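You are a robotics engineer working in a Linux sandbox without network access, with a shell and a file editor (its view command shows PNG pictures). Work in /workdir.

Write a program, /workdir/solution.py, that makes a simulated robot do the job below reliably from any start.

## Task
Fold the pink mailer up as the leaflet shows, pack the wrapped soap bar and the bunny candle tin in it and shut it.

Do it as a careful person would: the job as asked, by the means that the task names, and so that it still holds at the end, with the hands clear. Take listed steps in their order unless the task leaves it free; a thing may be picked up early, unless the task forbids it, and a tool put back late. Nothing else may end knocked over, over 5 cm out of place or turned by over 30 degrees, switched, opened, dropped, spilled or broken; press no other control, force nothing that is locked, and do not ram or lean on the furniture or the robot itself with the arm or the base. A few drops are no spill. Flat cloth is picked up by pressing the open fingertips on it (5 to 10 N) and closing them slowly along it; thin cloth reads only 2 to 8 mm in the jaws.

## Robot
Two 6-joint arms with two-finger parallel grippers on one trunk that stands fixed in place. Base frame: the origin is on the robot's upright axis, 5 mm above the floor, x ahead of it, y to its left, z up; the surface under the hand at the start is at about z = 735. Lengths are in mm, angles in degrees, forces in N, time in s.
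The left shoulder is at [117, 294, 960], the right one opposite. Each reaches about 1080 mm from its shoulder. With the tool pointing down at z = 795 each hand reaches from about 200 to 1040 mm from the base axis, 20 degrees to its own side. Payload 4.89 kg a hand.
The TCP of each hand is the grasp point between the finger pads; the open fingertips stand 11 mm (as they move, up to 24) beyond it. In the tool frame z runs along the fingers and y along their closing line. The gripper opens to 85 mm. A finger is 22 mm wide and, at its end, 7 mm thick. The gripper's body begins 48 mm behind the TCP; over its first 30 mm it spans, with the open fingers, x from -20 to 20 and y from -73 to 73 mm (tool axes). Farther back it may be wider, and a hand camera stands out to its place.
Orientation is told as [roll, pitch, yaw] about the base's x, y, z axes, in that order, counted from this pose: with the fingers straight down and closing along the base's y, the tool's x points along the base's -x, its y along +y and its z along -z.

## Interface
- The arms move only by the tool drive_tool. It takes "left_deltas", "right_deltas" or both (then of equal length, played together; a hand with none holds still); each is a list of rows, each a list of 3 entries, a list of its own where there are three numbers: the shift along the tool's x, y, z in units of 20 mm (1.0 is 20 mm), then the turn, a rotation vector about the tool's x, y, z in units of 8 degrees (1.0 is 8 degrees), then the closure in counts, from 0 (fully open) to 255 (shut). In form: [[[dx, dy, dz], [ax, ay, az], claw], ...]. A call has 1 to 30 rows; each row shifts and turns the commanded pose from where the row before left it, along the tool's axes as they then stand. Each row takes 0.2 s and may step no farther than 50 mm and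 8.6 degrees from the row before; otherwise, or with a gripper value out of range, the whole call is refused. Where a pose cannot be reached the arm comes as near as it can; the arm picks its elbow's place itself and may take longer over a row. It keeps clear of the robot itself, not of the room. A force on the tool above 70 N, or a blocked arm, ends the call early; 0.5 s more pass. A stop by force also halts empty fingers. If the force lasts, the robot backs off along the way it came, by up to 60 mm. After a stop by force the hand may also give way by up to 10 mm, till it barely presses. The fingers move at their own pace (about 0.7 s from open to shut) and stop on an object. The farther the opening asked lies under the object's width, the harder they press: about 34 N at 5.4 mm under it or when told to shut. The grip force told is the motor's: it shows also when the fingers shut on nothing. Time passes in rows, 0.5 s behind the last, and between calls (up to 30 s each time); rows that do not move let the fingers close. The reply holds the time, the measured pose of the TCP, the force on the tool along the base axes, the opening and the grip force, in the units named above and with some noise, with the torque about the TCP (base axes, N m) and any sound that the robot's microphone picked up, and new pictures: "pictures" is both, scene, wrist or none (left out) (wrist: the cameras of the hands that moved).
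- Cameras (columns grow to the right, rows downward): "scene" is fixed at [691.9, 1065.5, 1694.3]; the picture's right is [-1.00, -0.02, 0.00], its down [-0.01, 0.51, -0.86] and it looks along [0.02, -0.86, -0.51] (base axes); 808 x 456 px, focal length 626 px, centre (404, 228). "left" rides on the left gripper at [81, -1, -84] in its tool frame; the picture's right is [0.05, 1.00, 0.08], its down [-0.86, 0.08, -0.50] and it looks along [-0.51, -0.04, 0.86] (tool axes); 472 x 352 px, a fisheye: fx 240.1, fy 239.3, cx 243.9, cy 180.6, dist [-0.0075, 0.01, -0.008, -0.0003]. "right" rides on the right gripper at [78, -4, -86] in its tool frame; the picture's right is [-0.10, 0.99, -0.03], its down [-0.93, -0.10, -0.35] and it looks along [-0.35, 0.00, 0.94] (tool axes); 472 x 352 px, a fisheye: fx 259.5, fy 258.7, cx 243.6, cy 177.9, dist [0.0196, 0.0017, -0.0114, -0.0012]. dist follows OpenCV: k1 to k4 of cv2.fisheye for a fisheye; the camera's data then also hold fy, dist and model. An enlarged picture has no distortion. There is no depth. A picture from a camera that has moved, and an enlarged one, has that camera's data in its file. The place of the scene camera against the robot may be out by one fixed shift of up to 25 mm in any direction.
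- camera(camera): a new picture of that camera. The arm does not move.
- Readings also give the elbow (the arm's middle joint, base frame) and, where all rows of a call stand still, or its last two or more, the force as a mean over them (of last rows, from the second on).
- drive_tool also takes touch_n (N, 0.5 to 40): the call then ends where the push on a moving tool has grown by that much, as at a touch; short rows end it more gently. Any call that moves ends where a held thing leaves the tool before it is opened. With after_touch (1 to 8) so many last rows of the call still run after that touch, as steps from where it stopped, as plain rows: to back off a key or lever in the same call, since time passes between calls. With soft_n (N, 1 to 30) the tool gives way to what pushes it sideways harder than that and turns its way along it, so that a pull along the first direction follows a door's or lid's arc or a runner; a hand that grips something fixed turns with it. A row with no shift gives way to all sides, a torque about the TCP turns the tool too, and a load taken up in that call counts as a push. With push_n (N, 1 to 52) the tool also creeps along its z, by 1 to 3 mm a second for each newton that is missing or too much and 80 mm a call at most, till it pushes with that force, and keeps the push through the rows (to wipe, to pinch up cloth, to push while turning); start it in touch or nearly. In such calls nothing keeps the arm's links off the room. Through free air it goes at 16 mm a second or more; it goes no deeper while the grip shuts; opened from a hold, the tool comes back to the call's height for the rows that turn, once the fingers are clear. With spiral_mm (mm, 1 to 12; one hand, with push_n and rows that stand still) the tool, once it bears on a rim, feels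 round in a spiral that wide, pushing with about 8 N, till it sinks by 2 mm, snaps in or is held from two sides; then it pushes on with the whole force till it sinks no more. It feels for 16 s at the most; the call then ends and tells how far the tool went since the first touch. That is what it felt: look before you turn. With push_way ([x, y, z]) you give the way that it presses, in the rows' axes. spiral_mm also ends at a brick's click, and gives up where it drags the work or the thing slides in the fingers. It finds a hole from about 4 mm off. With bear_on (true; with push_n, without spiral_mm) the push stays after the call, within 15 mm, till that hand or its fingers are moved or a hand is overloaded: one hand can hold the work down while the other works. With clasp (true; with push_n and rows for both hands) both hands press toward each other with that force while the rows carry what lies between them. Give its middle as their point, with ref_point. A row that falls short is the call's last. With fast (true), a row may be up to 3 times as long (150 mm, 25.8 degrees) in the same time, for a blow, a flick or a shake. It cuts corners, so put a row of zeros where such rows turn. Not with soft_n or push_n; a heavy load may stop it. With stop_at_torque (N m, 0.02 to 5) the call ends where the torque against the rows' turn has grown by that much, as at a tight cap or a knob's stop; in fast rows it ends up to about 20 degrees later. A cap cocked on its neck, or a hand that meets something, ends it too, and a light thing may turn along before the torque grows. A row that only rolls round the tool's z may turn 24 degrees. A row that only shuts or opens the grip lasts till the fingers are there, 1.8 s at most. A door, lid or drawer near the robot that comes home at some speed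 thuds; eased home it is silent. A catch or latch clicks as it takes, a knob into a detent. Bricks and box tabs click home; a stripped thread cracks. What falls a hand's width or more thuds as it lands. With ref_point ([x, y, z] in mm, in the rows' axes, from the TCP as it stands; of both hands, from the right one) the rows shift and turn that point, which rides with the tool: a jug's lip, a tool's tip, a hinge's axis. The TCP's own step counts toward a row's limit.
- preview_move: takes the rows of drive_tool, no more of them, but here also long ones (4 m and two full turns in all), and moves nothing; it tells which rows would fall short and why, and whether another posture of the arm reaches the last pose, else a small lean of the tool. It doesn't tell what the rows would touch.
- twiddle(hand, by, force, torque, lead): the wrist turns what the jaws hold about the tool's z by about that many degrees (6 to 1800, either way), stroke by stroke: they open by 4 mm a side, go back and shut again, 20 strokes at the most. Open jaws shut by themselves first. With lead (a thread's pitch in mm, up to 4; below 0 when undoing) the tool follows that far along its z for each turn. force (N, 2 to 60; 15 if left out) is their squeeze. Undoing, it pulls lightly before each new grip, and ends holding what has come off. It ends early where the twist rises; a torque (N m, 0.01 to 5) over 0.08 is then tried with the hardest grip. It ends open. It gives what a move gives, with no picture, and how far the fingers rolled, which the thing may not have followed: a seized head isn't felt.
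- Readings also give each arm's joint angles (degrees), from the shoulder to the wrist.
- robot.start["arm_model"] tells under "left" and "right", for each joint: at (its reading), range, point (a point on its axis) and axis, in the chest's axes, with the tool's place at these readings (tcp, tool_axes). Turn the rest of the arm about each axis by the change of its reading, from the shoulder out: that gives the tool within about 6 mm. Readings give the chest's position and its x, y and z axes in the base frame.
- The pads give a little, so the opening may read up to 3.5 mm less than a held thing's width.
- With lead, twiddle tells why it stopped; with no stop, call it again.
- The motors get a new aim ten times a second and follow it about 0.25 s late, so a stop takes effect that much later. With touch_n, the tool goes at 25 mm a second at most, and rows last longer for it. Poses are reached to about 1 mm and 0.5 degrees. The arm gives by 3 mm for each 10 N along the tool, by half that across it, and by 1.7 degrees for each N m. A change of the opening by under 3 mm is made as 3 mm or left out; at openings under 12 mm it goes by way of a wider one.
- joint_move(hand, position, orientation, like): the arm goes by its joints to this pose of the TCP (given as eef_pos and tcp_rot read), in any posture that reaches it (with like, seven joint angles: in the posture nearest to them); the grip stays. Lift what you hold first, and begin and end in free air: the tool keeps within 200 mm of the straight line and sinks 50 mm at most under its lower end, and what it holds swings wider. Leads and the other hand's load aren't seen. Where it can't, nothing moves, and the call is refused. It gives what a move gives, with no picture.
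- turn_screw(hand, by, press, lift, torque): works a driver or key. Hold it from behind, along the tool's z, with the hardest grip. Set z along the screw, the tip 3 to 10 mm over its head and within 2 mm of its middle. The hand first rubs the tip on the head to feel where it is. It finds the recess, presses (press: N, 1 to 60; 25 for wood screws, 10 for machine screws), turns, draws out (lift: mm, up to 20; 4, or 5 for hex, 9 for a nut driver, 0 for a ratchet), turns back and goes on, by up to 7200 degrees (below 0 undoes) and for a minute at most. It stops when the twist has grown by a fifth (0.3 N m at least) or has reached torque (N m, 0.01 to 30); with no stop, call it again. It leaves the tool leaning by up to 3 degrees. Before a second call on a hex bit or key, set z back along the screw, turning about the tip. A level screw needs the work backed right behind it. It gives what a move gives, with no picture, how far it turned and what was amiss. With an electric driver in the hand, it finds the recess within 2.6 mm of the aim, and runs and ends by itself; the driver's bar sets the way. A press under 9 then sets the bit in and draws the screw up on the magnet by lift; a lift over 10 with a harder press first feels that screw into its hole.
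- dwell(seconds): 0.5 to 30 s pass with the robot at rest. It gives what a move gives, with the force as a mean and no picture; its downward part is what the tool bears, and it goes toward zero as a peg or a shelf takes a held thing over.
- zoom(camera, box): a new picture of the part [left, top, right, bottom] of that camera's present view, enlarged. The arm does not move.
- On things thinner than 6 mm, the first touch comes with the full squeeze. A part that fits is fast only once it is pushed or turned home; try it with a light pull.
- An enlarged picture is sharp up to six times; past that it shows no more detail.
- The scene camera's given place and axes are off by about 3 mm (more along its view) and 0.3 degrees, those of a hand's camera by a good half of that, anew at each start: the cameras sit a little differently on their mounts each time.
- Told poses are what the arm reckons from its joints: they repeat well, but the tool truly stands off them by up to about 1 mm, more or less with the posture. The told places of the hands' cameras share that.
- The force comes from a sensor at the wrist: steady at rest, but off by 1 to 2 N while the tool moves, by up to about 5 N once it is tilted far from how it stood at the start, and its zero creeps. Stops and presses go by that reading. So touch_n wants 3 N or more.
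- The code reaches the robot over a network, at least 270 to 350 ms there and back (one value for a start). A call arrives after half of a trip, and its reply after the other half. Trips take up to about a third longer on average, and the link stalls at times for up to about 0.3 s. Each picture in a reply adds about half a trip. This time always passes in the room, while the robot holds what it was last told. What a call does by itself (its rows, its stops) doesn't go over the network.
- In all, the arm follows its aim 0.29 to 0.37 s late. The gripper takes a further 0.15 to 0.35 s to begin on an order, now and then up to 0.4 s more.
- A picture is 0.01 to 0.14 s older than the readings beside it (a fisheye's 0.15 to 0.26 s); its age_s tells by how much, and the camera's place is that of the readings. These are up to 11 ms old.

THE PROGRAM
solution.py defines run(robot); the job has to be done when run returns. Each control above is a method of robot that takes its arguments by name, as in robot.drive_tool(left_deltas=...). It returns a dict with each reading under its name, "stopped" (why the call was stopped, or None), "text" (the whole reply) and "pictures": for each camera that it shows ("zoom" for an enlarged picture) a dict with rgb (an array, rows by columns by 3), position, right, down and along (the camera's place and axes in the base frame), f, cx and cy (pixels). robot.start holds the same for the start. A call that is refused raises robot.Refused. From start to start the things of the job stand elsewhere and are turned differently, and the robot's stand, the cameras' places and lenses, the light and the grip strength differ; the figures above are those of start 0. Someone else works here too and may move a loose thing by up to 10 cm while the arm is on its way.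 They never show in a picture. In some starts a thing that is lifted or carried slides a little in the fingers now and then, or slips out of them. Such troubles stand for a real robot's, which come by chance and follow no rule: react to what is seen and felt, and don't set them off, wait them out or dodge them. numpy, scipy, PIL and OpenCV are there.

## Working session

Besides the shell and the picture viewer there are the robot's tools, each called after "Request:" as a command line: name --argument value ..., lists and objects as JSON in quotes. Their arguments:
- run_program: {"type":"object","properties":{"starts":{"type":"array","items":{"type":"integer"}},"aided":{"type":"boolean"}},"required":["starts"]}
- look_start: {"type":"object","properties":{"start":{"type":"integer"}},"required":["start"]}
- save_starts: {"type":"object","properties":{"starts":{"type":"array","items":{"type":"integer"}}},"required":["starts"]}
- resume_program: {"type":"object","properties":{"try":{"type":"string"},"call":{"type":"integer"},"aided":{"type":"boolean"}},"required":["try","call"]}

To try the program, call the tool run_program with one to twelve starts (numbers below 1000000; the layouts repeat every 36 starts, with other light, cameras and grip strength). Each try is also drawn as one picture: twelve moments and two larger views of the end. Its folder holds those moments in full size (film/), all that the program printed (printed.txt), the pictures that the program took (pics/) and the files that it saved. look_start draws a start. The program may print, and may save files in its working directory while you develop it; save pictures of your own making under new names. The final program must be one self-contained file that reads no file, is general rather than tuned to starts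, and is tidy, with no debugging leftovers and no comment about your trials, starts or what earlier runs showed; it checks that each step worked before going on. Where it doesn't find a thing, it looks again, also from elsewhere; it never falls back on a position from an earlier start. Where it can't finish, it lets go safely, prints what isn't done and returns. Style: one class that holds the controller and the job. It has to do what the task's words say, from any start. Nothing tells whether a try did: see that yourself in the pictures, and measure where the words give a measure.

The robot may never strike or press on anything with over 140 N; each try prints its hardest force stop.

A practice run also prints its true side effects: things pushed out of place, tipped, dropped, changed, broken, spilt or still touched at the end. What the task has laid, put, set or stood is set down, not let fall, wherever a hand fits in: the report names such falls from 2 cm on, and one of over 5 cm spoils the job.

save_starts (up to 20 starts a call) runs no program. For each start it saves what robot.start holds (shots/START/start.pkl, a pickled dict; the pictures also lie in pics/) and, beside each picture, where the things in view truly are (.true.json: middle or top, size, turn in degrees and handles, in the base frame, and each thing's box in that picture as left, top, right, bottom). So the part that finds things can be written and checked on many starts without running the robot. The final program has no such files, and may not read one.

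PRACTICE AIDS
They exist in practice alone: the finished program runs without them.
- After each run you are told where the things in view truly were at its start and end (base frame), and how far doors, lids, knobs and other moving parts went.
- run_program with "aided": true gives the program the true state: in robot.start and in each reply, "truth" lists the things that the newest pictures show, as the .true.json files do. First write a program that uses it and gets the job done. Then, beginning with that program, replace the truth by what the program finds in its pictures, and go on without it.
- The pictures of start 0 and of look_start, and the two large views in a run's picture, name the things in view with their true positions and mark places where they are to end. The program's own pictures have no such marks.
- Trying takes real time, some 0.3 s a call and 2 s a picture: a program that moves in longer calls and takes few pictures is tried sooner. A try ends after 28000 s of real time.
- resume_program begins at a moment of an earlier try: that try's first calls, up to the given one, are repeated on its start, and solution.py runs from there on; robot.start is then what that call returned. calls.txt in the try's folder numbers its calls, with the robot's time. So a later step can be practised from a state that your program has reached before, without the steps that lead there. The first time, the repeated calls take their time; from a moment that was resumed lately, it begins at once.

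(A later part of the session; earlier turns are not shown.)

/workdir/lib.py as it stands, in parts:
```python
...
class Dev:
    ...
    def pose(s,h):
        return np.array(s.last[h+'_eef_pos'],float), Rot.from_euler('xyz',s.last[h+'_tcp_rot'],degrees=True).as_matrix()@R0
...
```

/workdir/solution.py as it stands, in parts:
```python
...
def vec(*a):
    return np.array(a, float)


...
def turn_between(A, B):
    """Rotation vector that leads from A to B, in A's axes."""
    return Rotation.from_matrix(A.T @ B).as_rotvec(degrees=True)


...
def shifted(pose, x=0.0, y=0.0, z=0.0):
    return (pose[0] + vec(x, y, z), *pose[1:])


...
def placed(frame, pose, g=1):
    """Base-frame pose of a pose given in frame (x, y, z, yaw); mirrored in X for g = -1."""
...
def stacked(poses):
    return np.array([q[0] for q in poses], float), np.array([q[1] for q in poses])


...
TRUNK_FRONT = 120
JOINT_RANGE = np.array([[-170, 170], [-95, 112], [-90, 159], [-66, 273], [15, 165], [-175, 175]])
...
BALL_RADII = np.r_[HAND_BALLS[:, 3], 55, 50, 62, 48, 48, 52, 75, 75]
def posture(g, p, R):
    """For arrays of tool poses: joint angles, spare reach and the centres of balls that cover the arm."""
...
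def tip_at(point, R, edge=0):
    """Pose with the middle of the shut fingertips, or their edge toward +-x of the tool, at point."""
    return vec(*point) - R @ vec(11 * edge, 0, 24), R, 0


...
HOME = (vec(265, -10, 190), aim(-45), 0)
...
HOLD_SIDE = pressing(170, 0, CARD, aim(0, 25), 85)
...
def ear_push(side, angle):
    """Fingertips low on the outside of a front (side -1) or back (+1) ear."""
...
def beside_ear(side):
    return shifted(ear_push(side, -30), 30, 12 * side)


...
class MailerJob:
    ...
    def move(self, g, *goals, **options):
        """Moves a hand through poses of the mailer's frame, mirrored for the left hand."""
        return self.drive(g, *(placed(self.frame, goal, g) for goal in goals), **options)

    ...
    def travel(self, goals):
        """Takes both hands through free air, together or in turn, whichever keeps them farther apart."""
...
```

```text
truly, at the end (base frame, mm): pink mailer middle [492.0, -198.0, 747.0], turned -98.0 degrees; wrapped soap bar middle [858.0, -72.0, 757.0], turned 112.0 degrees; pink mailer inside top [496.0, -199.0, 749.0], turned -98.0 degrees; bunny candle tin middle [394.0, -602.0, 755.0], turned 154.0 degrees; pink mailer left lid wing middle [585.0, -105.0, 857.0], turned to 0.2 degrees (shut 90.0, open 0.0); pink mailer tuck flap middle [573.0, -209.0, 931.0], turned to 34.4 degrees (shut 90.0, open 0.0); pink mailer right front ear middle [422.0, -302.0, 777.0], turned to -5.8 degrees (shut 90.0, open 0.0); pink mailer right lid wing middle [557.0, -313.0, 857.0], turned to 0.1 degrees (shut 90.0, open 0.0); pink mailer left front ear middle [453.0, -79.0, 777.0], turned to -5.8 degrees (shut 90.0, open 0.0); pink mailer left back ear middle [568.0, -95.0, 776.0], turned to -5.2 degrees (shut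 90.0, open 0.0); pink mailer left inner wall middle [519.0, -6.0, 747.0], turned to 0.6 degrees (shut 90.0, open 0.0); pink mailer lid middle [571.0, -209.0, 857.0], turned to 0.6 degrees (shut 90.0, open 0.0); pink mailer left wall top middle [514.0, -40.0, 747.0], turned to -0.7 degrees (shut 90.0, open 0.0); pink mailer left outer wall middle [510.0, -74.0, 747.0], turned to 0.1 degrees (shut 90.0, open 0.0); pink mailer front wall middle [439.0, -191.0, 779.0], turned to 86.2 degrees (shut 90.0, open 0.0); pink mailer right back ear middle [517.0, -291.0, 782.0], turned to 92.2 degrees (shut 90.0, open 0.0)
truly, parts that move: pink mailer tuck flap turns from 90 (shut) to 0 (open) degrees: -0 at the start, -0 to 72.3 on the way, 34.4 at the end; pink mailer right lid wing turns from 90 (shut) to 0 (open) degrees: 0 at the start, 0 to 0.1 on the way, 0.1 at the end; pink mailer lid turns from 90 (shut) to 0 (open) degrees: -0 at the start, -0 to 10.5 on the way, 0.6 at the end; pink mailer right back ear turns from 90 (shut) to 0 (open) degrees: 0 at the start, -18.8 to 157.5 on the way, 92.2 at the end; pink mailer back wall turns from 90 (shut) to 0 (open) degrees: -0 at the start, -0 to 145.9 on the way, 75.4 at the end; pink mailer left lid wing turns from 90 (shut) to 0 (open) degrees: 0 at the start, 0 to 0.2 on the way, 0.2 at the end; pink mailer left front ear turns from 90 (shut) to 0 (open) degrees: -0 at the start, -19.3 to -0 on the way, -5.8 at the end; pink mailer left back ear turns from 90 (shut) to 0 (open) degrees: 0 at the start, -18.8 to 0.7 on the way, -5.2 at the end
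Could not fold the right ears in: a move was stopped (out of reach).
Could not fold the right ears in: a move was stopped (out of reach).
Could not fold the right ears in: a move was stopped (out of reach).
Could not fold the right ears in: a move was stopped (out of reach).
Could not fold the right ears in: a move was stopped (out of reach).
Could not fold the right ears in: a move was stopped (out of reach).
Not done: fold the right ears in, fold the left ears in, roll the right side wall in, roll the left side wall in, pack the soap, make room for the tin, pack the tin, fold the lid's right wing, fold the lid's left wing, shut the lid.

start 1148: the program ran to its end; ended at 826 s after 303 calls; force stops 0; side effects: none; picture: runs/080_start1148/film.png
truly, at the start (base frame, mm): pink mailer middle [664.0, -231.0, 749.0], turned 159.0 degrees; wrapped soap bar middle [806.0, -466.0, 758.0], turned -133.0 degrees; pink mailer inside top [663.0, -235.0, 751.0], turned 159.0 degrees; bunny candle tin middle [820.0, 132.0, 756.0], turned 175.0 degrees; pink mailer tuck flap middle [579.0, -458.0, 749.0], turned to -0.0 degrees (shut 90.0, open 0.0); pink mailer lid middle [606.0, -385.0, 749.0], turned to -0.0 degrees (shut 90.0, open 0.0); pink mailer left lid wing middle [704.0, -422.0, 749.0], turned to 0.0 degrees (shut 90.0, open 0.0); pink mailer back wall middle [635.0, -309.0, 749.0], turned to -0.0 degrees (shut 90.0, open 0.0); pink mailer right lid wing middle [508.0, -348.0, 749.0], turned to 0.0 degrees (shut 90.0, open 0.0); pink mailer left back ear middle [741.0, -347.0, 749.0], turned to 0.0 degrees (shut 90.0, open 0.0); pink mailer right back ear middle [530.0, -268.0, 749.0], turned to 0.0 degrees (shut 90.0, open 0.0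); pink mailer right front ear middle [588.0, -115.0, 749.0], turned to -0.0 degrees (shut 90.0, open 0.0); pink mailer front wall middle [694.0, -154.0, 749.0], turned to 0.0 degrees (shut 90.0, open 0.0); pink mailer left outer wall middle [781.0, -275.0, 749.0], turned to -0.0 degrees (shut 90.0, open 0.0); pink mailer left wall top middle [814.0, -288.0, 749.0], turned to -0.0 degrees (shut 90.0, open 0.0); pink mailer right outer wall middle [547.0, -187.0, 749.0], turned to -0.0 degrees (shut 90.0, open 0.0)
truly, at the end (base frame, mm): pink mailer right wall top middle [553.0, -160.0, 812.0], turned to 91.9 degrees (shut 90.0, open 0.0); pink mailer left wall top middle [604.0, 13.0, 812.0], turned to 92.9 degrees (shut 90.0, open 0.0); pink mailer right lid wing middle [557.0, -152.0, 787.0], turned to 92.9 degrees (shut 90.0, open 0.0); pink mailer left lid wing middle [602.0, 3.0, 787.0], turned to 93.9 degrees (shut 90.0, open 0.0); pink mailer right outer wall middle [552.0, -164.0, 781.0], turned to 89.6 degrees (shut 90.0, open 0.0); pink mailer left outer wall middle [605.0, 16.0, 781.0], turned to 89.6 degrees (shut 90.0, open 0.0); pink mailer right inner wall middle [554.0, -157.0, 781.0], turned to 87.5 degrees (shut 90.0, open 0.0); pink mailer left inner wall middle [603.0, 9.0, 781.0], turned to 86.5 degrees (shut 90.0, open 0.0); pink mailer lid middle [579.0, -74.0, 810.0], turned to 91.4 degrees (shut 90.0, open 0.0); pink mailer front wall middle [529.0, -59.0, 780.0], turned to 89.2 degrees (shut 90.0, open 0.0); pink mailer tuck flap middle [532.0, -60.0, 780.0], turned to 88.2 degrees (shut 90.0, open 0.0); pink mailer back wall middle [627.0, -88.0, 781.0], turned to 91.2 degrees (shut 90.0, open 0.0); striped carousel roof middle [649.0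, 344.0, 773.0], turned -124.0 degrees
truly, parts that move: pink mailer tuck flap turns from 90 (shut) to 0 (open) degrees: -0 at the start, -0 to 116.9 on the way, 88.2 at the end; pink mailer lid turns from 90 (shut) to 0 (open) degrees: -0 at the start, -3.5 to 91.5 on the way, 91.4 at the end; pink mailer left lid wing turns from 90 (shut) to 0 (open) degrees: 0 at the start, 0 to 163.1 on the way, 93.9 at the end; pink mailer back wall turns from 90 (shut) to 0 (open) degrees: -0 at the start, -0 to 151.7 on the way, 91.2 at the end; pink mailer right lid wing turns from 90 (shut) to 0 (open) degrees: 0 at the start, -0.6 to 163.1 on the way, 92.9 at the end; pink mailer left back ear turns from 90 (shut) to 0 (open) degrees: 0 at the start, -42.1 to 156.2 on the way, 89.5 at the end; pink mailer right back ear turns from 90 (shut) to 0 (open) degrees: 0 at the start, -42.1 to 155.8 on the way, 89.5 at the end; pink mailer right front ear turns from 90 (shut) to 0 (open) degrees: -0 at the start, -44.6 to 161.1 on the way, 89.4 at the end
The mailer is packed and shut.

start 1149: the program ran to its end; ended at 845 s after 309 calls; force stops 0; side effects: none; picture: runs/080_start1149/film.png
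truly, at the start (base frame, mm): pink mailer middle [746.0, -65.0, 738.0], turned 168.0 degrees; wrapped soap bar middle [891.0, -262.0, 747.0], turned 2.0 degrees; pink mailer inside top [745.0, -68.0, 739.0], turned 168.0 degrees; bunny candle tin middle [929.0, 200.0, 746.0], turned -148.0 degrees; pink mailer tuck flap middle [696.0, -301.0, 738.0], turned to -0.0 degrees (shut 90.0, open 0.0); pink mailer lid middle [712.0, -225.0, 738.0], turned to -0.0 degrees (shut 90.0, open 0.0); pink mailer right lid wing middle [610.0, -204.0, 738.0], turned to 0.0 degrees (shut 90.0, open 0.0); pink mailer left lid wing middle [815.0, -247.0, 738.0], turned to 0.0 degrees (shut 90.0, open 0.0); pink mailer back wall middle [729.0, -146.0, 738.0], turned to -0.0 degrees (shut 90.0, open 0.0); pink mailer right back ear middle [619.0, -121.0, 738.0], turned to 0.0 degrees (shut 90.0, open 0.0); pink mailer left back ear middle [840.0, -167.0, 738.0], turned to 0.0 degrees (shut 90.0, open 0.0); flowered carousel column middle [694.0, 531.0, 789.0], turned -106.0 degrees; pink mailer right outer wall middle [624.0, -39.0, 738.0], turned to -0.0 degrees (shut 90.0, open 0.0); pink mailer right wall top middle [590.0, -32.0, 738.0], turned to -0.0 degrees (shut 90.0, open 0.0); pink mailer left outer wall middle [869.0, -90.0, 738.0], turned to -0.0 degrees (shut 90.0, open 0.0); pink mailer right inner wall middle [557.0, -25.0, 738.0], turned to -0.0 degrees (shut 90.0, open 0.0)
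truly, at the end (base frame, mm): pink mailer left wall top middle [567.0, 87.0, 801.0], turned to 93.5 degrees (shut 90.0, open 0.0); pink mailer right wall top middle [546.0, -92.0, 801.0], turned to 92.7 degrees (shut 90.0, open 0.0); pink mailer left lid wing middle [567.0, 78.0, 776.0], turned to 93.3 degrees (shut 90.0, open 0.0); pink mailer right lid wing middle [548.0, -83.0, 776.0], turned to 92.4 degrees (shut 90.0, open 0.0); pink mailer left outer wall middle [567.0, 91.0, 770.0], turned to 89.6 degrees (shut 90.0, open 0.0); pink mailer right outer wall middle [545.0, -95.0, 770.0], turned to 89.6 degrees (shut 90.0, open 0.0); pink mailer left inner wall middle [566.0, 84.0, 770.0], turned to 85.8 degrees (shut 90.0, open 0.0); pink mailer right inner wall middle [546.0, -88.0, 770.0], turned to 86.6 degrees (shut 90.0, open 0.0); pink mailer lid middle [556.0, -2.0, 799.0], turned to 91.4 degrees (shut 90.0, open 0.0); pink mailer front wall middle [505.0, 4.0, 769.0], turned to 89.2 degrees (shut 90.0, open 0.0); pink mailer back wall middle [607.0, -8.0, 770.0], turned to 91.2 degrees (shut 90.0, open 0.0); striped carousel roof middle [731.0, 409.0, 759.0], turned -65.0 degrees
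truly, parts that move: pink mailer tuck flap turns from 90 (shut) to 0 (open) degrees: -0 at the start, -0 to 117 on the way, 88.2 at the end; pink mailer lid turns from 90 (shut) to 0 (open) degrees: -0 at the start, -2.7 to 91.5 on the way, 91.4 at the end; pink mailer right lid wing turns from 90 (shut) to 0 (open) degrees: 0 at the start, 0 to 162.2 on the way, 92.4 at the end; pink mailer left lid wing turns from 90 (shut) to 0 (open) degrees: 0 at the start, -0.4 to 163.9 on the way, 93.3 at the end; pink mailer back wall turns from 90 (shut) to 0 (open) degrees: -0 at the start, -0 to 148.7 on the way, 91.2 at the end; pink mailer right back ear turns from 90 (shut) to 0 (open) degrees: 0 at the start, -28.5 to 157 on the way, 89.4 at the end; pink mailer left back ear turns from 90 (shut) to 0 (open) degrees: 0 at the start, -28.5 to 156 on the way, 89.5 at the end; pink mailer right outer wall turns from 90 (shut) to 0 (open) degrees: -0 at the start, -0.1 to 90.5 on the way, 89.6 at the end
The mailer is packed and shut.

start 1150: the program ran to its end; ended at 839 s after 309 calls; force stops 0; side effects: none; picture: runs/080_start1150/film.png
truly, at the start (base frame, mm): pink mailer middle [607.0, -237.0, 742.0], turned 58.0 degrees; wrapped soap bar middle [875.0, -581.0, 751.0], turned 123.0 degrees; pink mailer inside top [604.0, -235.0, 744.0], turned 58.0 degrees; bunny candle tin middle [904.0, 144.0, 751.0], turned -115.0 degrees; pink mailer left front ear middle [617.0, -376.0, 742.0], turned to -0.0 degrees (shut 90.0, open 0.0); pink mailer left inner wall middle [504.0, -402.0, 742.0], turned to -0.0 degrees (shut 90.0, open 0.0); pink mailer left wall top middle [522.0, -373.0, 742.0], turned to -0.0 degrees (shut 90.0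, open 0.0); pink mailer left outer wall middle [541.0, -343.0, 742.0], turned to -0.0 degrees (shut 90.0, open 0.0); pink mailer front wall middle [677.0, -281.0, 742.0], turned to 0.0 degrees (shut 90.0, open 0.0); pink mailer left back ear middle [478.0, -289.0, 742.0], turned to 0.0 degrees (shut 90.0, open 0.0); pink mailer right lid wing middle [523.0, -61.0, 742.0], turned to 0.0 degrees (shut 90.0, open 0.0); pink mailer right back ear middle [598.0, -99.0, 742.0], turned to 0.0 degrees (shut 90.0, open 0.0); pink mailer right inner wall middle [710.0, -73.0, 742.0], turned to -0.0 degrees (shut 90.0, open 0.0); pink mailer right wall top middle [692.0, -102.0, 742.0], turned to -0.0 degrees (shut 90.0, open 0.0); pink mailer back wall middle [537.0, -193.0, 742.0], turned to -0.0 degrees (shut 90.0, open 0.0); pink mailer right outer wall middle [673.0, -131.0, 742.0], turned to -0.0 degrees (shut 90.0, open 0.0)
truly, at the end (base frame, mm): pink mailer right wall top middle [571.0, -234.0, 805.0], turned to 92.8 degrees (shut 90.0, open 0.0); pink mailer left wall top middle [568.0, -54.0, 805.0], turned to 94.0 degrees (shut 90.0, open 0.0); pink mailer right lid wing middle [572.0, -225.0, 780.0], turned to 93.2 degrees (shut 90.0, open 0.0); pink mailer left lid wing middle [570.0, -63.0, 780.0], turned to 93.2 degrees (shut 90.0, open 0.0); pink mailer right outer wall middle [571.0, -238.0, 774.0], turned to 89.6 degrees (shut 90.0, open 0.0); pink mailer right inner wall middle [570.0, -230.0, 774.0], turned to 86.5 degrees (shut 90.0, open 0.0); pink mailer left outer wall middle [568.0, -51.0, 774.0], turned to 89.6 degrees (shut 90.0, open 0.0); pink mailer left inner wall middle [568.0, -58.0, 774.0], turned to 85.3 degrees (shut 90.0, open 0.0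); pink mailer lid middle [570.0, -144.0, 803.0], turned to 91.4 degrees (shut 90.0, open 0.0); pink mailer front wall middle [517.0, -145.0, 774.0], turned to 89.2 degrees (shut 90.0, open 0.0); pink mailer back wall middle [620.0, -143.0, 774.0], turned to 91.2 degrees (shut 90.0, open 0.0); striped carousel roof middle [735.0, 266.0, 763.0], turned -106.0 degrees
truly, parts that move: pink mailer left front ear turns from 90 (shut) to 0 (open) degrees: -0 at the start, -55.3 to 160 on the way, 89.4 at the end; pink mailer left inner wall turns from 90 (shut) to 0 (open) degrees: -0 at the start, -0 to 134.2 on the way, 85.3 at the end; pink mailer left wall top turns from 90 (shut) to 0 (open) degrees: -0 at the start, -0.8 to 94.7 on the way, 94 at the end; pink mailer left outer wall turns from 90 (shut) to 0 (open) degrees: -0 at the start, -0.2 to 90.5 on the way, 89.6 at the end; pink mailer front wall turns from 90 (shut) to 0 (open) degrees: 0 at the start, 0 to 155.6 on the way, 89.2 at the end; pink mailer left back ear turns from 90 (shut) to 0 (open) degrees: 0 at the start, -45.4 to 158 on the way, 89.5 at the end; pink mailer right lid wing turns from 90 (shut) to 0 (open) degrees: 0 at the start, 0 to 164.1 on the way, 93.2 at the end; pink mailer right back ear turns from 90 (shut) to 0 (open) degrees: 0 at the start, -45.4 to 155.5 on the way, 89.5 at the end
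The mailer is packed and shut.

start 1151: the program ran to its end; ended at 823 s after 300 calls; force stops 0; side effects: none; picture: runs/080_start1151/film.png
truly, at the start (base frame, mm): pink mailer middle [720.0, 4.0, 735.0], turned 156.0 degrees; wrapped soap bar middle [906.0, -356.0, 745.0], turned 119.0 degrees; pink mailer inside top [718.0, 0.0, 737.0], turned 156.0 degrees; bunny candle tin middle [690.0, 260.0, 743.0], turned 75.0 degrees; pink mailer tuck flap middle [620.0, -217.0, 735.0], turned to -0.0 degrees (shut 90.0, open 0.0); pink mailer lid middle [652.0, -146.0, 735.0], turned to -0.0 degrees (shut 90.0, open 0.0); pink mailer right lid wing middle [556.0, -102.0, 735.0], turned to 0.0 degrees (shut 90.0, open 0.0); pink mailer left lid wing middle [748.0, -189.0, 735.0], turned to 0.0 degrees (shut 90.0, open 0.0); striped carousel roof middle [654.0, 383.0, 759.0], turned -139.0 degrees; pink mailer back wall middle [686.0, -72.0, 735.0], turned to -0.0 degrees (shut 90.0, open 0.0); pink mailer right back ear middle [584.0, -24.0, 735.0], turned to 0.0 degrees (shut 90.0, open 0.0); pink mailer right front ear middle [651.0, 125.0, 735.0], turned to -0.0 degrees (shut 90.0, open 0.0); pink mailer left back ear middle [789.0, -117.0, 735.0], turned to 0.0 degrees (shut 90.0, open 0.0); flowered carousel column middle [671.0, 540.0, 793.0], turned -125.0 degrees; pink mailer right inner wall middle [543.0, 84.0, 735.0], turned to -0.0 degrees (shut 90.0, open 0.0); pink mailer right wall top middle [574.0, 70.0, 735.0], turned to -0.0 degrees (shut 90.0, open 0.0)
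truly, at the end (base frame, mm): pink mailer right wall top middle [546.0, -122.0, 798.0], turned to 93.2 degrees (shut 90.0, open 0.0); pink mailer left wall top middle [554.0, 58.0, 798.0], turned to 93.4 degrees (shut 90.0, open 0.0); pink mailer left lid wing middle [555.0, 49.0, 773.0], turned to 92.0 degrees (shut 90.0, open 0.0); pink mailer right lid wing middle [548.0, -112.0, 773.0], turned to 93.9 degrees (shut 90.0, open 0.0); pink mailer right outer wall middle [546.0, -125.0, 767.0], turned to 89.6 degrees (shut 90.0, open 0.0); pink mailer left outer wall middle [554.0, 62.0, 767.0], turned to 89.6 degrees (shut 90.0, open 0.0); pink mailer right inner wall middle [546.0, -118.0, 767.0], turned to 86.1 degrees (shut 90.0, open 0.0); pink mailer left inner wall middle [553.0, 55.0, 767.0], turned to 85.9 degrees (shut 90.0, open 0.0); pink mailer lid middle [550.0, -32.0, 796.0], turned to 91.4 degrees (shut 90.0, open 0.0); pink mailer front wall middle [498.0, -30.0, 767.0], turned to 89.2 degrees (shut 90.0, open 0.0); pink mailer back wall middle [601.0, -34.0, 767.0], turned to 91.2 degrees (shut 90.0, open 0.0); striped carousel roof middle [654.0, 383.0, 759.0], turned -139.0 degrees
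truly, parts that move: pink mailer tuck flap turns from 90 (shut) to 0 (open) degrees: -0 at the start, -0 to 115.9 on the way, 88.2 at the end; pink mailer lid turns from 90 (shut) to 0 (open) degrees: -0 at the start, -2.6 to 91.5 on the way, 91.4 at the end; pink mailer right lid wing turns from 90 (shut) to 0 (open) degrees: 0 at the start, -0.4 to 164.9 on the way, 93.9 at the end; pink mailer left lid wing turns from 90 (shut) to 0 (open) degrees: 0 at the start, 0 to 161.9 on the way, 92 at the end; pink mailer back wall turns from 90 (shut) to 0 (open) degrees: -0 at the start, -0 to 147.4 on the way, 91.2 at the end; pink mailer right back ear turns from 90 (shut) to 0 (open) degrees: 0 at the start, -23.5 to 156.1 on the way, 89.5 at the end; pink mailer right front ear turns from 90 (shut) to 0 (open) degrees: -0 at the start, -23.5 to 159.7 on the way, 89.4 at the end; pink mailer left back ear turns from 90 (shut) to 0 (open) degrees: 0 at the start, -23.5 to 156.7 on the way, 89.5 at the end
The mailer is packed and shut.

start 1152: the program ran to its end; ended at 887 s after 328 calls; force stops 0; side effects: none; picture: runs/080_start1152/film.png
truly, at the start (base frame, mm): pink mailer middle [690.0, -296.0, 736.0], turned 119.0 degrees; wrapped soap bar middle [683.0, -604.0, 745.0], turned 40.0 degrees; pink mailer inside top [687.0, -298.0, 738.0], turned 119.0 degrees; bunny candle tin middle [845.0, -77.0, 744.0], turned 120.0 degrees; striped carousel roof middle [756.0, 145.0, 760.0], turned -60.0 degrees; pink mailer right inner wall middle [596.0, -127.0, 736.0], turned to -0.0 degrees (shut 90.0, open 0.0); pink mailer right wall top middle [612.0, -157.0, 736.0], turned to -0.0 degrees (shut 90.0, open 0.0); pink mailer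 right front ear middle [706.0, -158.0, 736.0], turned to -0.0 degrees (shut 90.0, open 0.0); pink mailer right outer wall middle [629.0, -187.0, 736.0], turned to -0.0 degrees (shut 90.0, open 0.0); pink mailer tuck flap middle [479.0, -414.0, 736.0], turned to -0.0 degrees (shut 90.0, open 0.0); flowered carousel column middle [816.0, 259.0, 791.0], turned -68.0 degrees; pink mailer lid middle [546.0, -376.0, 736.0], turned to -0.0 degrees (shut 90.0, open 0.0); pink mailer right back ear middle [564.0, -238.0, 736.0], turned to 0.0 degrees (shut 90.0, open 0.0); pink mailer left lid wing middle [598.0, -468.0, 736.0], turned to 0.0 degrees (shut 90.0, open 0.0); pink mailer right lid wing middle [495.0, -284.0, 736.0], turned to 0.0 degrees (shut 90.0, open 0.0); pink mailer front wall middle [762.0, -256.0, 736.0], turned to 0.0 degrees (shut 90.0, open 0.0)
truly, at the end (base frame, mm): pink mailer right wall top middle [523.0, -299.0, 799.0], turned to 93.1 degrees (shut 90.0, open 0.0); pink mailer left wall top middle [562.0, -123.0, 799.0], turned to 93.1 degrees (shut 90.0, open 0.0); pink mailer right lid wing middle [526.0, -291.0, 774.0], turned to 91.4 degrees (shut 90.0, open 0.0); pink mailer left lid wing middle [561.0, -132.0, 774.0], turned to 92.0 degrees (shut 90.0, open 0.0); pink mailer right outer wall middle [522.0, -302.0, 768.0], turned to 89.6 degrees (shut 90.0, open 0.0); pink mailer left outer wall middle [562.0, -120.0, 768.0], turned to 89.6 degrees (shut 90.0, open 0.0); pink mailer right inner wall middle [523.0, -295.0, 768.0], turned to 86.2 degrees (shut 90.0, open 0.0); pink mailer left inner wall middle [561.0, -127.0, 768.0], turned to 86.2 degrees (shut 90.0, open 0.0); pink mailer lid middle [542.0, -211.0, 797.0], turned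 to 91.4 degrees (shut 90.0, open 0.0); pink mailer front wall middle [491.0, -200.0, 768.0], turned to 89.2 degrees (shut 90.0, open 0.0); pink mailer back wall middle [592.0, -222.0, 768.0], turned to 91.2 degrees (shut 90.0, open 0.0); striped carousel roof middle [756.0, 145.0, 760.0], turned -60.0 degrees
truly, parts that move: pink mailer right inner wall turns from 90 (shut) to 0 (open) degrees: -0 at the start, -0 to 128.4 on the way, 86.2 at the end; pink mailer right wall top turns from 90 (shut) to 0 (open) degrees: -0 at the start, -0.8 to 94.9 on the way, 93.1 at the end; pink mailer right front ear turns from 90 (shut) to 0 (open) degrees: -0 at the start, -23.6 to 161.6 on the way, 89.4 at the end; pink mailer right outer wall turns from 90 (shut) to 0 (open) degrees: -0 at the start, -0 to 90.4 on the way, 89.6 at the end; pink mailer tuck flap turns from 90 (shut) to 0 (open) degrees: -0 at the start, -0 to 113.2 on the way, 88.1 at the end; pink mailer lid turns from 90 (shut) to 0 (open) degrees: -0 at the start, -2.5 to 91.5 on the way, 91.4 at the end; pink mailer right back ear turns from 90 (shut) to 0 (open) degrees: 0 at the start, -27.1 to 155.7 on the way, 89.5 at the end; pink mailer left lid wing turns from 90 (shut) to 0 (open) degrees: 0 at the start, 0 to 161.7 on the way, 92 at the end
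Could not pack the tin: the tin is not in the jaws.
The mailer is packed and shut.

start 1153: the program ran to its end; ended at 846 s after 313 calls; force stops 0; side effects: none; picture: runs/080_start1153/film.png
truly, at the start (base frame, mm): pink mailer middle [829.0, 301.0, 743.0], turned 153.0 degrees; wrapped soap bar middle [982.0, -15.0, 751.0], turned 142.0 degrees; pink mailer inside top [827.0, 297.0, 744.0], turned 153.0 degrees; bunny candle tin middle [762.0, 530.0, 750.0], turned -171.0 degrees; pink mailer right inner wall middle [656.0, 389.0, 743.0], turned to -0.0 degrees (shut 90.0, open 0.0); striped carousel roof middle [591.0, 614.0, 765.0], turned -115.0 degrees; pink mailer right wall top middle [686.0, 373.0, 743.0], turned to -0.0 degrees (shut 90.0, open 0.0); pink mailer right outer wall middle [718.0, 358.0, 743.0], turned to -0.0 degrees (shut 90.0, open 0.0); pink mailer right back ear middle [692.0, 279.0, 743.0], turned to 0.0 degrees (shut 90.0, open 0.0)
truly, at the end (base frame, mm): pink mailer left wall top middle [559.0, 257.0, 805.0], turned to 94.3 degrees (shut 90.0, open 0.0); pink mailer right wall top middle [617.0, 86.0, 805.0], turned to 92.9 degrees (shut 90.0, open 0.0); pink mailer left lid wing middle [563.0, 249.0, 780.0], turned to 91.4 degrees (shut 90.0, open 0.0); pink mailer right lid wing middle [615.0, 96.0, 780.0], turned to 93.7 degrees (shut 90.0, open 0.0); pink mailer left outer wall middle [558.0, 260.0, 774.0], turned to 89.6 degrees (shut 90.0, open 0.0); pink mailer left inner wall middle [560.0, 253.0, 774.0], turned to 85.0 degrees (shut 90.0, open 0.0); pink mailer right outer wall middle [618.0, 83.0, 774.0], turned to 89.6 degrees (shut 90.0, open 0.0); pink mailer right inner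 wall middle [616.0, 89.0, 775.0], turned to 86.5 degrees (shut 90.0, open 0.0); pink mailer lid middle [588.0, 171.0, 803.0], turned to 91.4 degrees (shut 90.0, open 0.0); pink mailer back wall middle [636.0, 188.0, 774.0], turned to 91.2 degrees (shut 90.0, open 0.0); pink mailer front wall middle [539.0, 155.0, 774.0], turned to 89.2 degrees (shut 90.0, open 0.0); pink mailer tuck flap middle [542.0, 156.0, 773.0], turned to 88.2 degrees (shut 90.0, open 0.0); striped carousel roof middle [591.0, 614.0, 765.0], turned -115.0 degrees
truly, parts that move: pink mailer right inner wall turns from 90 (shut) to 0 (open) degrees: -0 at the start, -0 to 106.5 on the way, 86.5 at the end; pink mailer right wall top turns from 90 (shut) to 0 (open) degrees: -0 at the start, -0.7 to 99 on the way, 92.9 at the end; pink mailer right outer wall turns from 90 (shut) to 0 (open) degrees: -0 at the start, -0 to 90.4 on the way, 89.6 at the end; pink mailer right back ear turns from 90 (shut) to 0 (open) degrees: 0 at the start, -29.4 to 156 on the way, 89.5 at the end; pink mailer right lid wing turns from 90 (shut) to 0 (open) degrees: 0 at the start, -0.2 to 163.7 on the way, 93.7 at the end; pink mailer back wall turns from 90 (shut) to 0 (open) degrees: -0 at the start, -0 to 148.7 on the way, 91.2 at the end; pink mailer lid turns from 90 (shut) to 0 (open) degrees: -0 at the start, -2.9 to 91.5 on the way, 91.4 at the end; pink mailer left back ear turns from 90 (shut) to 0 (open) degrees: 0 at the start, -29.4 to 155.6 on the way, 89.5 at the end
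The mailer is packed and shut.

start 1154: the program ran to its end; ended at 796 s after 300 calls; force stops 0; side effects: none; picture: runs/080_start1154/film.png
truly, at the start (base frame, mm): pink mailer middle [640.0, -140.0, 741.0], turned 109.0 degrees; wrapped soap bar middle [744.0, 88.0, 750.0], turned 68.0 degrees; pink mailer inside top [636.0, -142.0, 742.0], turned 109.0 degrees; bunny candle tin middle [709.0, -437.0, 749.0], turned -135.0 degrees; pink mailer left lid wing middle [518.0, -292.0, 741.0], turned to 0.0 degrees (shut 90.0, open 0.0); pink mailer right inner wall middle [578.0, 43.0, 741.0], turned to -0.0 degrees (shut 90.0, open 0.0); pink mailer right wall top middle [589.0, 11.0, 741.0], turned to -0.0 degrees (shut 90.0, open 0.0); pink mailer tuck flap middle [410.0, -218.0, 741.0], turned to -0.0 degrees (shut 90.0, open 0.0); pink mailer right outer wall middle [600.0, -22.0, 741.0], turned to -0.0 degrees (shut 90.0, open 0.0); pink mailer lid middle [484.0, -193.0, 741.0], turned to -0.0 degrees (shut 90.0, open 0.0); pink mailer right back ear middle [527.0, -60.0, 741.0], turned to 0.0 degrees (shut 90.0, open 0.0); pink mailer left back ear middle [598.0, -273.0, 741.0], turned to 0.0 degrees (shut 90.0, open 0.0); pink mailer right front ear middle [681.0, -8.0, 741.0], turned to -0.0 degrees (shut 90.0, open 0.0); striped carousel roof middle [647.0, 267.0, 765.0], turned -73.0 degrees; pink mailer back wall middle [561.0, -167.0, 741.0], turned to -0.0 degrees (shut 90.0, open 0.0); pink mailer right lid wing middle [451.0, -93.0, 741.0], turned to 0.0 degrees (shut 90.0, open 0.0)
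truly, at the end (base frame, mm): pink mailer right wall top middle [459.0, -197.0, 804.0], turned to 93.3 degrees (shut 90.0, open 0.0); pink mailer left wall top middle [502.0, -22.0, 804.0], turned to 93.3 degrees (shut 90.0, open 0.0); pink mailer right lid wing middle [463.0, -189.0, 778.0], turned to 92.7 degrees (shut 90.0, open 0.0); pink mailer left lid wing middle [501.0, -31.0, 779.0], turned to 91.8 degrees (shut 90.0, open 0.0); pink mailer right outer wall middle [458.0, -200.0, 773.0], turned to 89.6 degrees (shut 90.0, open 0.0); pink mailer left outer wall middle [503.0, -19.0, 773.0], turned to 89.6 degrees (shut 90.0, open 0.0); pink mailer right inner wall middle [460.0, -194.0, 773.0], turned to 86.1 degrees (shut 90.0, open 0.0); pink mailer left inner wall middle [501.0, -26.0, 773.0], turned to 86.0 degrees (shut 90.0, open 0.0); pink mailer lid middle [481.0, -110.0, 802.0], turned to 91.4 degrees (shut 90.0, open 0.0); pink mailer front wall middle [430.0, -97.0, 772.0], turned to 89.2 degrees (shut 90.0, open 0.0); pink mailer back wall middle [530.0, -122.0, 772.0], turned to 91.2 degrees (shut 90.0, open 0.0); striped carousel roof middle [647.0, 267.0, 765.0], turned -73.0 degrees
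truly, parts that move: pink mailer left lid wing turns from 90 (shut) to 0 (open) degrees: 0 at the start, -0.3 to 161.3 on the way, 91.8 at the end; pink mailer right inner wall turns from 90 (shut) to 0 (open) degrees: -0 at the start, -0 to 131.5 on the way, 86.1 at the end; pink mailer right wall top turns from 90 (shut) to 0 (open) degrees: -0 at the start, -0.7 to 94.9 on the way, 93.3 at the end; pink mailer tuck flap turns from 90 (shut) to 0 (open) degrees: -0 at the start, -0 to 116.6 on the way, 88.2 at the end; pink mailer right outer wall turns from 90 (shut) to 0 (open) degrees: -0 at the start, -0 to 90.5 on the way, 89.6 at the end; pink mailer lid turns from 90 (shut) to 0 (open) degrees: -0 at the start, -2.9 to 91.5 on the way, 91.4 at the end; pink mailer right back ear turns from 90 (shut) to 0 (open) degrees: 0 at the start, -39.4 to 154.4 on the way, 89.4 at the end; pink mailer left back ear turns from 90 (shut) to 0 (open) degrees: 0 at the start, -39.4 to 157.2 on the way, 89.5 at the end
The mailer is packed and shut.

start 1155: the program ran to its end; ended at 856 s after 314 calls; force stops 0; side effects: none; picture: runs/080_start1155/film.png
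truly, at the start (base frame, mm): pink mailer middle [719.0, -62.0, 740.0], turned -94.0 degrees; wrapped soap bar middle [952.0, -210.0, 749.0], turned 88.0 degrees; pink mailer inside top [723.0, -63.0, 741.0], turned -94.0 degrees; bunny candle tin middle [868.0, 325.0, 747.0], turned -80.0 degrees; pink mailer right inner wall middle [704.0, -256.0, 740.0], turned to -0.0 degrees (shut 90.0, open 0.0); pink mailer right wall top middle [707.0, -222.0, 740.0], turned to -0.0 degrees (shut 90.0, open 0.0); pink mailer right front ear middle [629.0, -168.0, 740.0], turned to -0.0 degrees (shut 90.0, open 0.0); pink mailer right outer wall middle [709.0, -187.0, 740.0], turned to -0.0 degrees (shut 90.0, open 0.0); pink mailer right back ear middle [791.0, -181.0, 740.0], turned to 0.0 degrees (shut 90.0, open 0.0); pink mailer left inner wall middle [733.0, 131.0, 740.0], turned to -0.0 degrees (shut 90.0, open 0.0); striped carousel roof middle [600.0, 434.0, 762.0], turned -126.0 degrees; pink mailer left wall top middle [731.0, 97.0, 740.0], turned to -0.0 degrees (shut 90.0, open 0.0); pink mailer front wall middle [636.0, -56.0, 740.0], turned to 0.0 degrees (shut 90.0, open 0.0); pink mailer left front ear middle [646.0, 56.0, 740.0], turned to -0.0 degrees (shut 90.0, open 0.0); pink mailer left outer wall middle [728.0, 62.0, 740.0], turned to -0.0 degrees (shut 90.0, open 0.0); pink mailer right lid wing middle [875.0, -180.0, 740.0], turned to 0.0 degrees (shut 90.0, open 0.0)
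truly, at the end (base frame, mm): pink mailer left wall top middle [524.0, 89.0, 803.0], turned to 93.5 degrees (shut 90.0, open 0.0); pink mailer right wall top middle [502.0, -90.0, 803.0], turned to 92.2 degrees (shut 90.0, open 0.0); pink mailer left lid wing middle [524.0, 80.0, 777.0], turned to 91.9 degrees (shut 90.0, open 0.0); pink mailer right lid wing middle [505.0, -81.0, 777.0], turned to 93.0 degrees (shut 90.0, open 0.0); pink mailer left outer wall middle [524.0, 93.0, 772.0], turned to 89.6 degrees (shut 90.0, open 0.0); pink mailer right outer wall middle [502.0, -93.0, 772.0], turned to 89.6 degrees (shut 90.0, open 0.0); pink mailer left inner wall middle [523.0, 86.0, 772.0], turned to 85.8 degrees (shut 90.0, open 0.0); pink mailer right inner wall middle [503.0, -86.0, 772.0], turned to 87.1 degrees (shut 90.0, open 0.0); pink mailer lid middle [513.0, 0.0, 800.0], turned to 91.4 degrees (shut 90.0, open 0.0); pink mailer front wall middle [461.0, 6.0, 771.0], turned to 89.2 degrees (shut 90.0, open 0.0); pink mailer back wall middle [563.0, -6.0, 771.0], turned to 91.2 degrees (shut 90.0, open 0.0); striped carousel roof middle [600.0, 434.0, 762.0], turned -126.0 degrees
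truly, parts that move: pink mailer right inner wall turns from 90 (shut) to 0 (open) degrees: -0 at the start, -0 to 131.9 on the way, 87.1 at the end; pink mailer right wall top turns from 90 (shut) to 0 (open) degrees: -0 at the start, -0.8 to 94.9 on the way, 92.2 at the end; pink mailer right front ear turns from 90 (shut) to 0 (open) degrees: -0 at the start, -34.5 to 158.6 on the way, 89.4 at the end; pink mailer right outer wall turns from 90 (shut) to 0 (open) degrees: -0 at the start, -0.1 to 90.5 on the way, 89.6 at the end; pink mailer right back ear turns from 90 (shut) to 0 (open) degrees: 0 at the start, -32.7 to 156.5 on the way, 89.5 at the end; pink mailer left inner wall turns from 90 (shut) to 0 (open) degrees: -0 at the start, -0 to 131.9 on the way, 85.8 at the end; pink mailer left wall top turns from 90 (shut) to 0 (open) degrees: -0 at the start, -0.7 to 94.9 on the way, 93.5 at the end; pink mailer front wall turns from 90 (shut) to 0 (open) degrees: 0 at the start, 0 to 150.4 on the way, 89.2 at the end
The mailer is packed and shut.

start 1156: the program ran to its end; ended at 807 s after 303 calls; force stops 0; side effects: none; picture: runs/080_start1156/film.png
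truly, at the start (base frame, mm): pink mailer middle [591.0, 77.0, 732.0], turned -81.0 degrees; wrapped soap bar middle [876.0, -35.0, 742.0], turned -132.0 degrees; pink mailer inside top [595.0, 78.0, 734.0], turned -81.0 degrees; bunny candle tin middle [723.0, 304.0, 740.0], turned 104.0 degrees; pink mailer left inner wall middle [560.0, 268.0, 732.0], turned to -0.0 degrees (shut 90.0, open 0.0); striped carousel roof middle [556.0, 483.0, 753.0], turned -97.0 degrees; pink mailer left wall top middle [565.0, 235.0, 732.0], turned to -0.0 degrees (shut 90.0, open 0.0); pink mailer left back ear middle [653.0, 201.0, 732.0], turned to 0.0 degrees (shut 90.0, open 0.0); pink mailer left outer wall middle [571.0, 200.0, 732.0], turned to -0.0 degrees (shut 90.0, open 0.0); pink mailer left lid wing middle [736.0, 207.0, 732.0], turned to 0.0 degrees (shut 90.0, open 0.0); pink mailer left front ear middle [492.0, 175.0, 732.0], turned to -0.0 degrees (shut 90.0, open 0.0); pink mailer right inner wall middle [622.0, -114.0, 732.0], turned to -0.0 degrees (shut 90.0, open 0.0); pink mailer right front ear middle [528.0, -47.0, 732.0], turned to -0.0 degrees (shut 90.0, open 0.0); pink mailer right wall top middle [616.0, -81.0, 732.0], turned to -0.0 degrees (shut 90.0, open 0.0); carousel ceiling plate middle [737.0, 567.0, 742.0], turned -129.0 degrees; pink mailer right outer wall middle [611.0, -46.0, 732.0], turned to -0.0 degrees (shut 90.0, open 0.0)
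truly, at the end (base frame, mm): pink mailer right wall top middle [519.0, -31.0, 795.0], turned to 92.1 degrees (shut 90.0, open 0.0); pink mailer left wall top middle [520.0, 149.0, 795.0], turned to 92.9 degrees (shut 90.0, open 0.0); pink mailer right lid wing middle [521.0, -22.0, 770.0], turned to 92.2 degrees (shut 90.0, open 0.0); pink mailer left lid wing middle [521.0, 140.0, 770.0], turned to 92.4 degrees (shut 90.0, open 0.0); pink mailer right outer wall middle [519.0, -35.0, 764.0], turned to 89.6 degrees (shut 90.0, open 0.0); pink mailer left outer wall middle [520.0, 152.0, 764.0], turned to 89.6 degrees (shut 90.0, open 0.0); pink mailer right inner wall middle [519.0, -28.0, 764.0], turned to 87.2 degrees (shut 90.0, open 0.0); pink mailer left inner wall middle [520.0, 145.0, 764.0], turned to 86.4 degrees (shut 90.0, open 0.0); pink mailer lid middle [520.0, 59.0, 793.0], turned to 91.4 degrees (shut 90.0, open 0.0); pink mailer front wall middle [468.0, 59.0, 764.0], turned to 89.2 degrees (shut 90.0, open 0.0); pink mailer back wall middle [570.0, 58.0, 764.0], turned to 91.2 degrees (shut 90.0, open 0.0); striped carousel roof middle [556.0, 483.0, 753.0], turned -97.0 degrees
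truly, parts that move: pink mailer left inner wall turns from 90 (shut) to 0 (open) degrees: -0 at the start, -0 to 135.2 on the way, 86.4 at the end; pink mailer left wall top turns from 90 (shut) to 0 (open) degrees: -0 at the start, -0.8 to 94.2 on the way, 92.9 at the end; pink mailer left back ear turns from 90 (shut) to 0 (open) degrees: 0 at the start, -40.7 to 157.6 on the way, 89.5 at the end; pink mailer left outer wall turns from 90 (shut) to 0 (open) degrees: -0 at the start, -0.1 to 90.5 on the way, 89.6 at the end; pink mailer left lid wing turns from 90 (shut) to 0 (open) degrees: 0 at the start, 0 to 162.4 on the way, 92.4 at the end; pink mailer left front ear turns from 90 (shut) to 0 (open) degrees: -0 at the start, -54.3 to 159.6 on the way, 89.4 at the end; pink mailer right inner wall turns from 90 (shut) to 0 (open) degrees: -0 at the start, -0 to 131.5 on the way, 87.2 at the end; pink mailer right front ear turns from 90 (shut) to 0 (open) degrees: -0 at the start, -54.3 to 159 on the way, 89.4 at the end
The mailer is packed and shut.
```

```bash
cd /workdir && cat > x3.py <<'E'
def run(robot):
    j=Dev(Spy(robot)); j.frame=vec(503,-216,744,-102)
    g=1
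    j.travel({1:placed(j.frame,HOME,1),-1:placed(j.frame,shifted(HOLD_SIDE,z=60),-1)})
    j.move(g,tip_at((165,-20,125),beside_ear(-1)[1]))
    for fr in [(x,y,744,w) for w in (-106,-98,-90) for y in (-250,-200,-140,-60) for x in range(400,560,10)]:
        fr=vec(*fr)
        P=[placed(fr,q,g) for q in (shifted(beside_ear(-1),8,10,35),beside_ear(-1),*(ear_push(-1,a) for a in (-30,0,30,60,90)))]
        rows=[]; p,R,_=j.pose[g]
        for q in P:
            rows.append([((q[0]-p)@R/20).tolist(),(turn_between(R,q[1])/8).tolist(),255]); p,R,_=q
        J,reach,balls=posture(g,*stacked(P))
        tr=(balls[:,:-5,0]-BALL_RADII[:-5]).min(1)-TRUNK_FRONT
        st=np.minimum(J-JOINT_RANGE[:,0],JOINT_RANGE[:,1]-J)
        m=min(tr.min(),7*st.min())
        if not -60<m<25: continue
        t=robot.preview_move(right_deltas=rows)['text']
        log(fr,'trunk',tr.round().astype(int),'stop',st.min(1).round(1),st.argmin(1),'|',t[:330].replace('\n',' '))
E
./mk 1; cat x3.py >> solution.py
```

```text
(no output)
```

Request:
run_program --starts '[1181]' --aided true

```text
start 1181: the program ran to its end; ended at 43 s after 96 calls; force stops 0; side effects: none; picture: runs/081_start1181/film.png
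truly, at the start (base frame, mm): pink mailer middle [504.0, -307.0, 747.0], turned -158.0 degrees; wrapped soap bar middle [804.0, -122.0, 757.0], turned 91.0 degrees; pink mailer inside top [506.0, -311.0, 749.0], turned -158.0 degrees; bunny candle tin middle [394.0, -602.0, 755.0], turned 154.0 degrees; pink mailer right lid wing middle [469.0, -499.0, 747.0], turned to 0.0 degrees (shut 90.0, open 0.0); pink mailer tuck flap middle [596.0, -531.0, 747.0], turned to -0.0 degrees (shut 90.0, open 0.0); pink mailer left front ear middle [577.0, -189.0, 747.0], turned to -0.0 degrees (shut 90.0, open 0.0); pink mailer lid middle [566.0, -459.0, 747.0], turned to -0.0 degrees (shut 90.0, open 0.0); pink mailer right back ear middle [431.0, -425.0, 747.0], turned to 0.0 degrees (shut 90.0, open 0.0); pink mailer front wall middle [473.0, -230.0, 747.0], turned to 0.0 degrees (shut 90.0, open 0.0); pink mailer back wall middle [535.0, -384.0, 747.0], turned to -0.0 degrees (shut 90.0, open 0.0); striped carousel roof middle [646.0, 106.0, 772.0], turned -83.0 degrees; pink mailer left outer wall middle [620.0, -260.0, 747.0], turned to -0.0 degrees (shut 90.0, open 0.0); pink mailer left wall top middle [652.0, -246.0, 747.0], turned to -0.0 degrees (shut 90.0, open 0.0); pink mailer left inner wall middle [683.0, -234.0, 747.0], turned to -0.0 degrees (shut 90.0, open 0.0); pink mailer left lid wing middle [663.0, -419.0, 747.0], turned to 0.0 degrees (shut 90.0, open 0.0)
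truly, at the end (base frame, mm): pink mailer middle [504.0, -307.0, 747.0], turned -158.0 degrees; wrapped soap bar middle [804.0, -122.0, 757.0], turned 91.0 degrees; pink mailer inside top [506.0, -311.0, 749.0], turned -158.0 degrees; bunny candle tin middle [394.0, -602.0, 755.0], turned 154.0 degrees; pink mailer right outer wall middle [388.0, -354.0, 747.0], turned to -0.0 degrees (shut 90.0, open 0.0); pink mailer right back ear middle [431.0, -425.0, 747.0], turned to 0.0 degrees (shut 90.0, open 0.0); pink mailer left front ear middle [577.0, -189.0, 747.0], turned to -0.0 degrees (shut 90.0, open 0.0); pink mailer right wall top middle [356.0, -367.0, 747.0], turned to -0.0 degrees (shut 90.0, open 0.0); pink mailer back wall middle [535.0, -384.0, 747.0], turned to -0.0 degrees (shut 90.0, open 0.0); pink mailer right inner wall middle [325.0, -380.0, 747.0], turned to -0.0 degrees (shut 90.0, open 0.0); pink mailer right front ear middle [369.0, -274.0, 747.0], turned to -0.0 degrees (shut 90.0, open 0.0); pink mailer right lid wing middle [469.0, -499.0, 747.0], turned to 0.0 degrees (shut 90.0, open 0.0); pink mailer front wall middle [473.0, -230.0, 747.0], turned to 0.0 degrees (shut 90.0, open 0.0); striped carousel roof middle [646.0, 106.0, 772.0], turned -83.0 degrees; pink mailer lid middle [566.0, -459.0, 747.0], turned to -0.0 degrees (shut 90.0, open 0.0); pink mailer left outer wall middle [620.0, -260.0, 747.0], turned to -0.0 degrees (shut 90.0, open 0.0)
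truly, parts that move: pink mailer right lid wing turns from 90 (shut) to 0 (open) degrees: 0 at the start, 0 to 0 on the way, 0 at the end; pink mailer tuck flap turns from 90 (shut) to 0 (open) degrees: -0 at the start, -0 to -0 on the way, -0 at the end; pink mailer left front ear turns from 90 (shut) to 0 (open) degrees: -0 at the start, -0 to -0 on the way, -0 at the end; pink mailer lid turns from 90 (shut) to 0 (open) degrees: -0 at the start, -0 to -0 on the way, -0 at the end; pink mailer right back ear turns from 90 (shut) to 0 (open) degrees: 0 at the start, 0 to 0 on the way, 0 at the end; pink mailer front wall turns from 90 (shut) to 0 (open) degrees: 0 at the start, 0 to 0 on the way, 0 at the end; pink mailer back wall turns from 90 (shut) to 0 (open) degrees: -0 at the start, -0 to -0 on the way, -0 at the end; pink mailer left outer wall turns from 90 (shut) to 0 (open) degrees: -0 at the start, -0 to -0 on the way, -0 at the end
```

```bash
cd /workdir && f=$(ls -d runs/*_start1181 | tail -1)/log.txt; wc -l $f; head -12 $f | cut -c1-480
```

```text
96 runs/081_start1181/log.txt
#1 run:1700 r e[0 0 0] F[0 0 0] o0 l e[0 0 0] F[0 1 0] o85 B@[400.2 -26.4  11. ] y-104.0 t0 P@[88.8 19.9  3. ] y-56.0 t0 W@[-154.5  274.9   13. ] y-167.0 t0 
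#2 run:1701 r e[0 0 0] F[-2  0  0] o0  
[ 480. -250.  744. -106.] trunk [-17 -19  16  -8 -29 -12  45] stop [-4.9 -6.9 -1.9 -4.7 -6.8 -2.4  5.2] [2 2 2 2 2 2 2] | right hand would fall short: row 1, 2, 3, 4, 5, 6 (row 1: the arm would meet the robot's body; short by 29.0 mm and 1.0 degrees; another posture of the arm reaches the last pose)
[ 490. -250.  744. -106.] trunk [ -6  -8  26   3 -17   0  56] stop [-3.4 -5.3 -0.5 -3.1 -5.  -0.8  6.8] [2 2 2 2 2 2 2] | right hand would fall short: row 1, 2, 3, 4, 5, 6 (row 1: the arm would meet the robot's body; short by 20.0 mm and 1.0 degrees; another posture of the arm reaches the last pose)
[ 500. -250.  744. -106.] trunk [ 5  3 36 14 -6 11 68] stop [-1.9 -3.7  1.  -1.5 -3.3  0.9  8.4] [2 2 2 2 2 2 2] | right hand would fall short: row 1, 2, 3, 4, 5, 6 (row 1: the arm would meet the robot's body; short by 10.0 mm and 0.0 degrees; another posture of the arm reaches the last pose)
[ 510. -250.  744. -106.] trunk [16 13 46 26  6 22 79] stop [-0.4 -2.2  2.5  0.1 -1.6  2.6  9.9] [2 2 2 2 2 2 2] | right hand would fall short: row 2, 5, 6 (row 2: the arm would meet the robot's body; short by 37.0 mm and 0.0 degrees; another posture of the arm reaches the last pose)
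[ 520. -250.  744. -106.] trunk [27 24 56 37 18 34 90] stop [ 1.1 -0.6  4.   1.7  0.1  4.2 11.5] [2 2 2 2 2 2 2] | right hand would fall short: row 2 (row 2: the arm would meet the robot's body; short by 16.0 mm and 0.0 degrees; another posture of the arm reaches the last pose)
[ 530. -250.  744. -106.] trunk [ 38  35  67  48  29  45 101] stop [ 2.6  0.9  5.4  3.3  1.8  5.8 13.1] [2 2 2 2 2 2 2] | every row is in reach
[ 540. -250.  744. -106.] trunk [ 48  45  77  58  40  56 112] stop [ 4.1  2.5  6.9  4.9  3.4  7.4 14.7] [2 2 2 2 2 2 2] | every row is in reach
[ 460. -200.  744. -106.] trunk [ -8 -13   8  -3 -31 -21  38] stop [-3.9 -5.4 -0.2 -4.7 -8.4 -5.8  2.6] [2 2 2 2 2 2 2] | right hand would fall short: row 1, 2, 3, 4, 5, 6, 7 (row 1: the arm would meet the robot's body; short by 32.0 mm and 1.0 degrees; another posture of the arm reaches the last pose)
[ 470. -200.  744. -106.] trunk [  1  -3  18   7 -19 -10  50] stop [-2.6 -4.1  1.1 -3.2 -6.6 -4.   4.2] [2 2 2 2 2 2 2] | right hand would fall short: row 1, 2, 3, 4, 5, 6 (row 1: the arm would meet the robot's body; short by 20.0 mm and 1.0 degrees; another posture of the arm reaches the last pose)
[ 480. -200.  744. -106.] trunk [11  7 28 18 -8  2 61] stop [-1.2 -2.7  2.4 -1.7 -4.9 -2.3  5.8] [2 2 2 2 2 2 2] | right hand would fall short: row 1, 2, 4, 5, 6 (row 1: the arm would meet the robot's body; short by 8.0 mm and 0.0 degrees; another posture of the arm reaches the last pose)
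```

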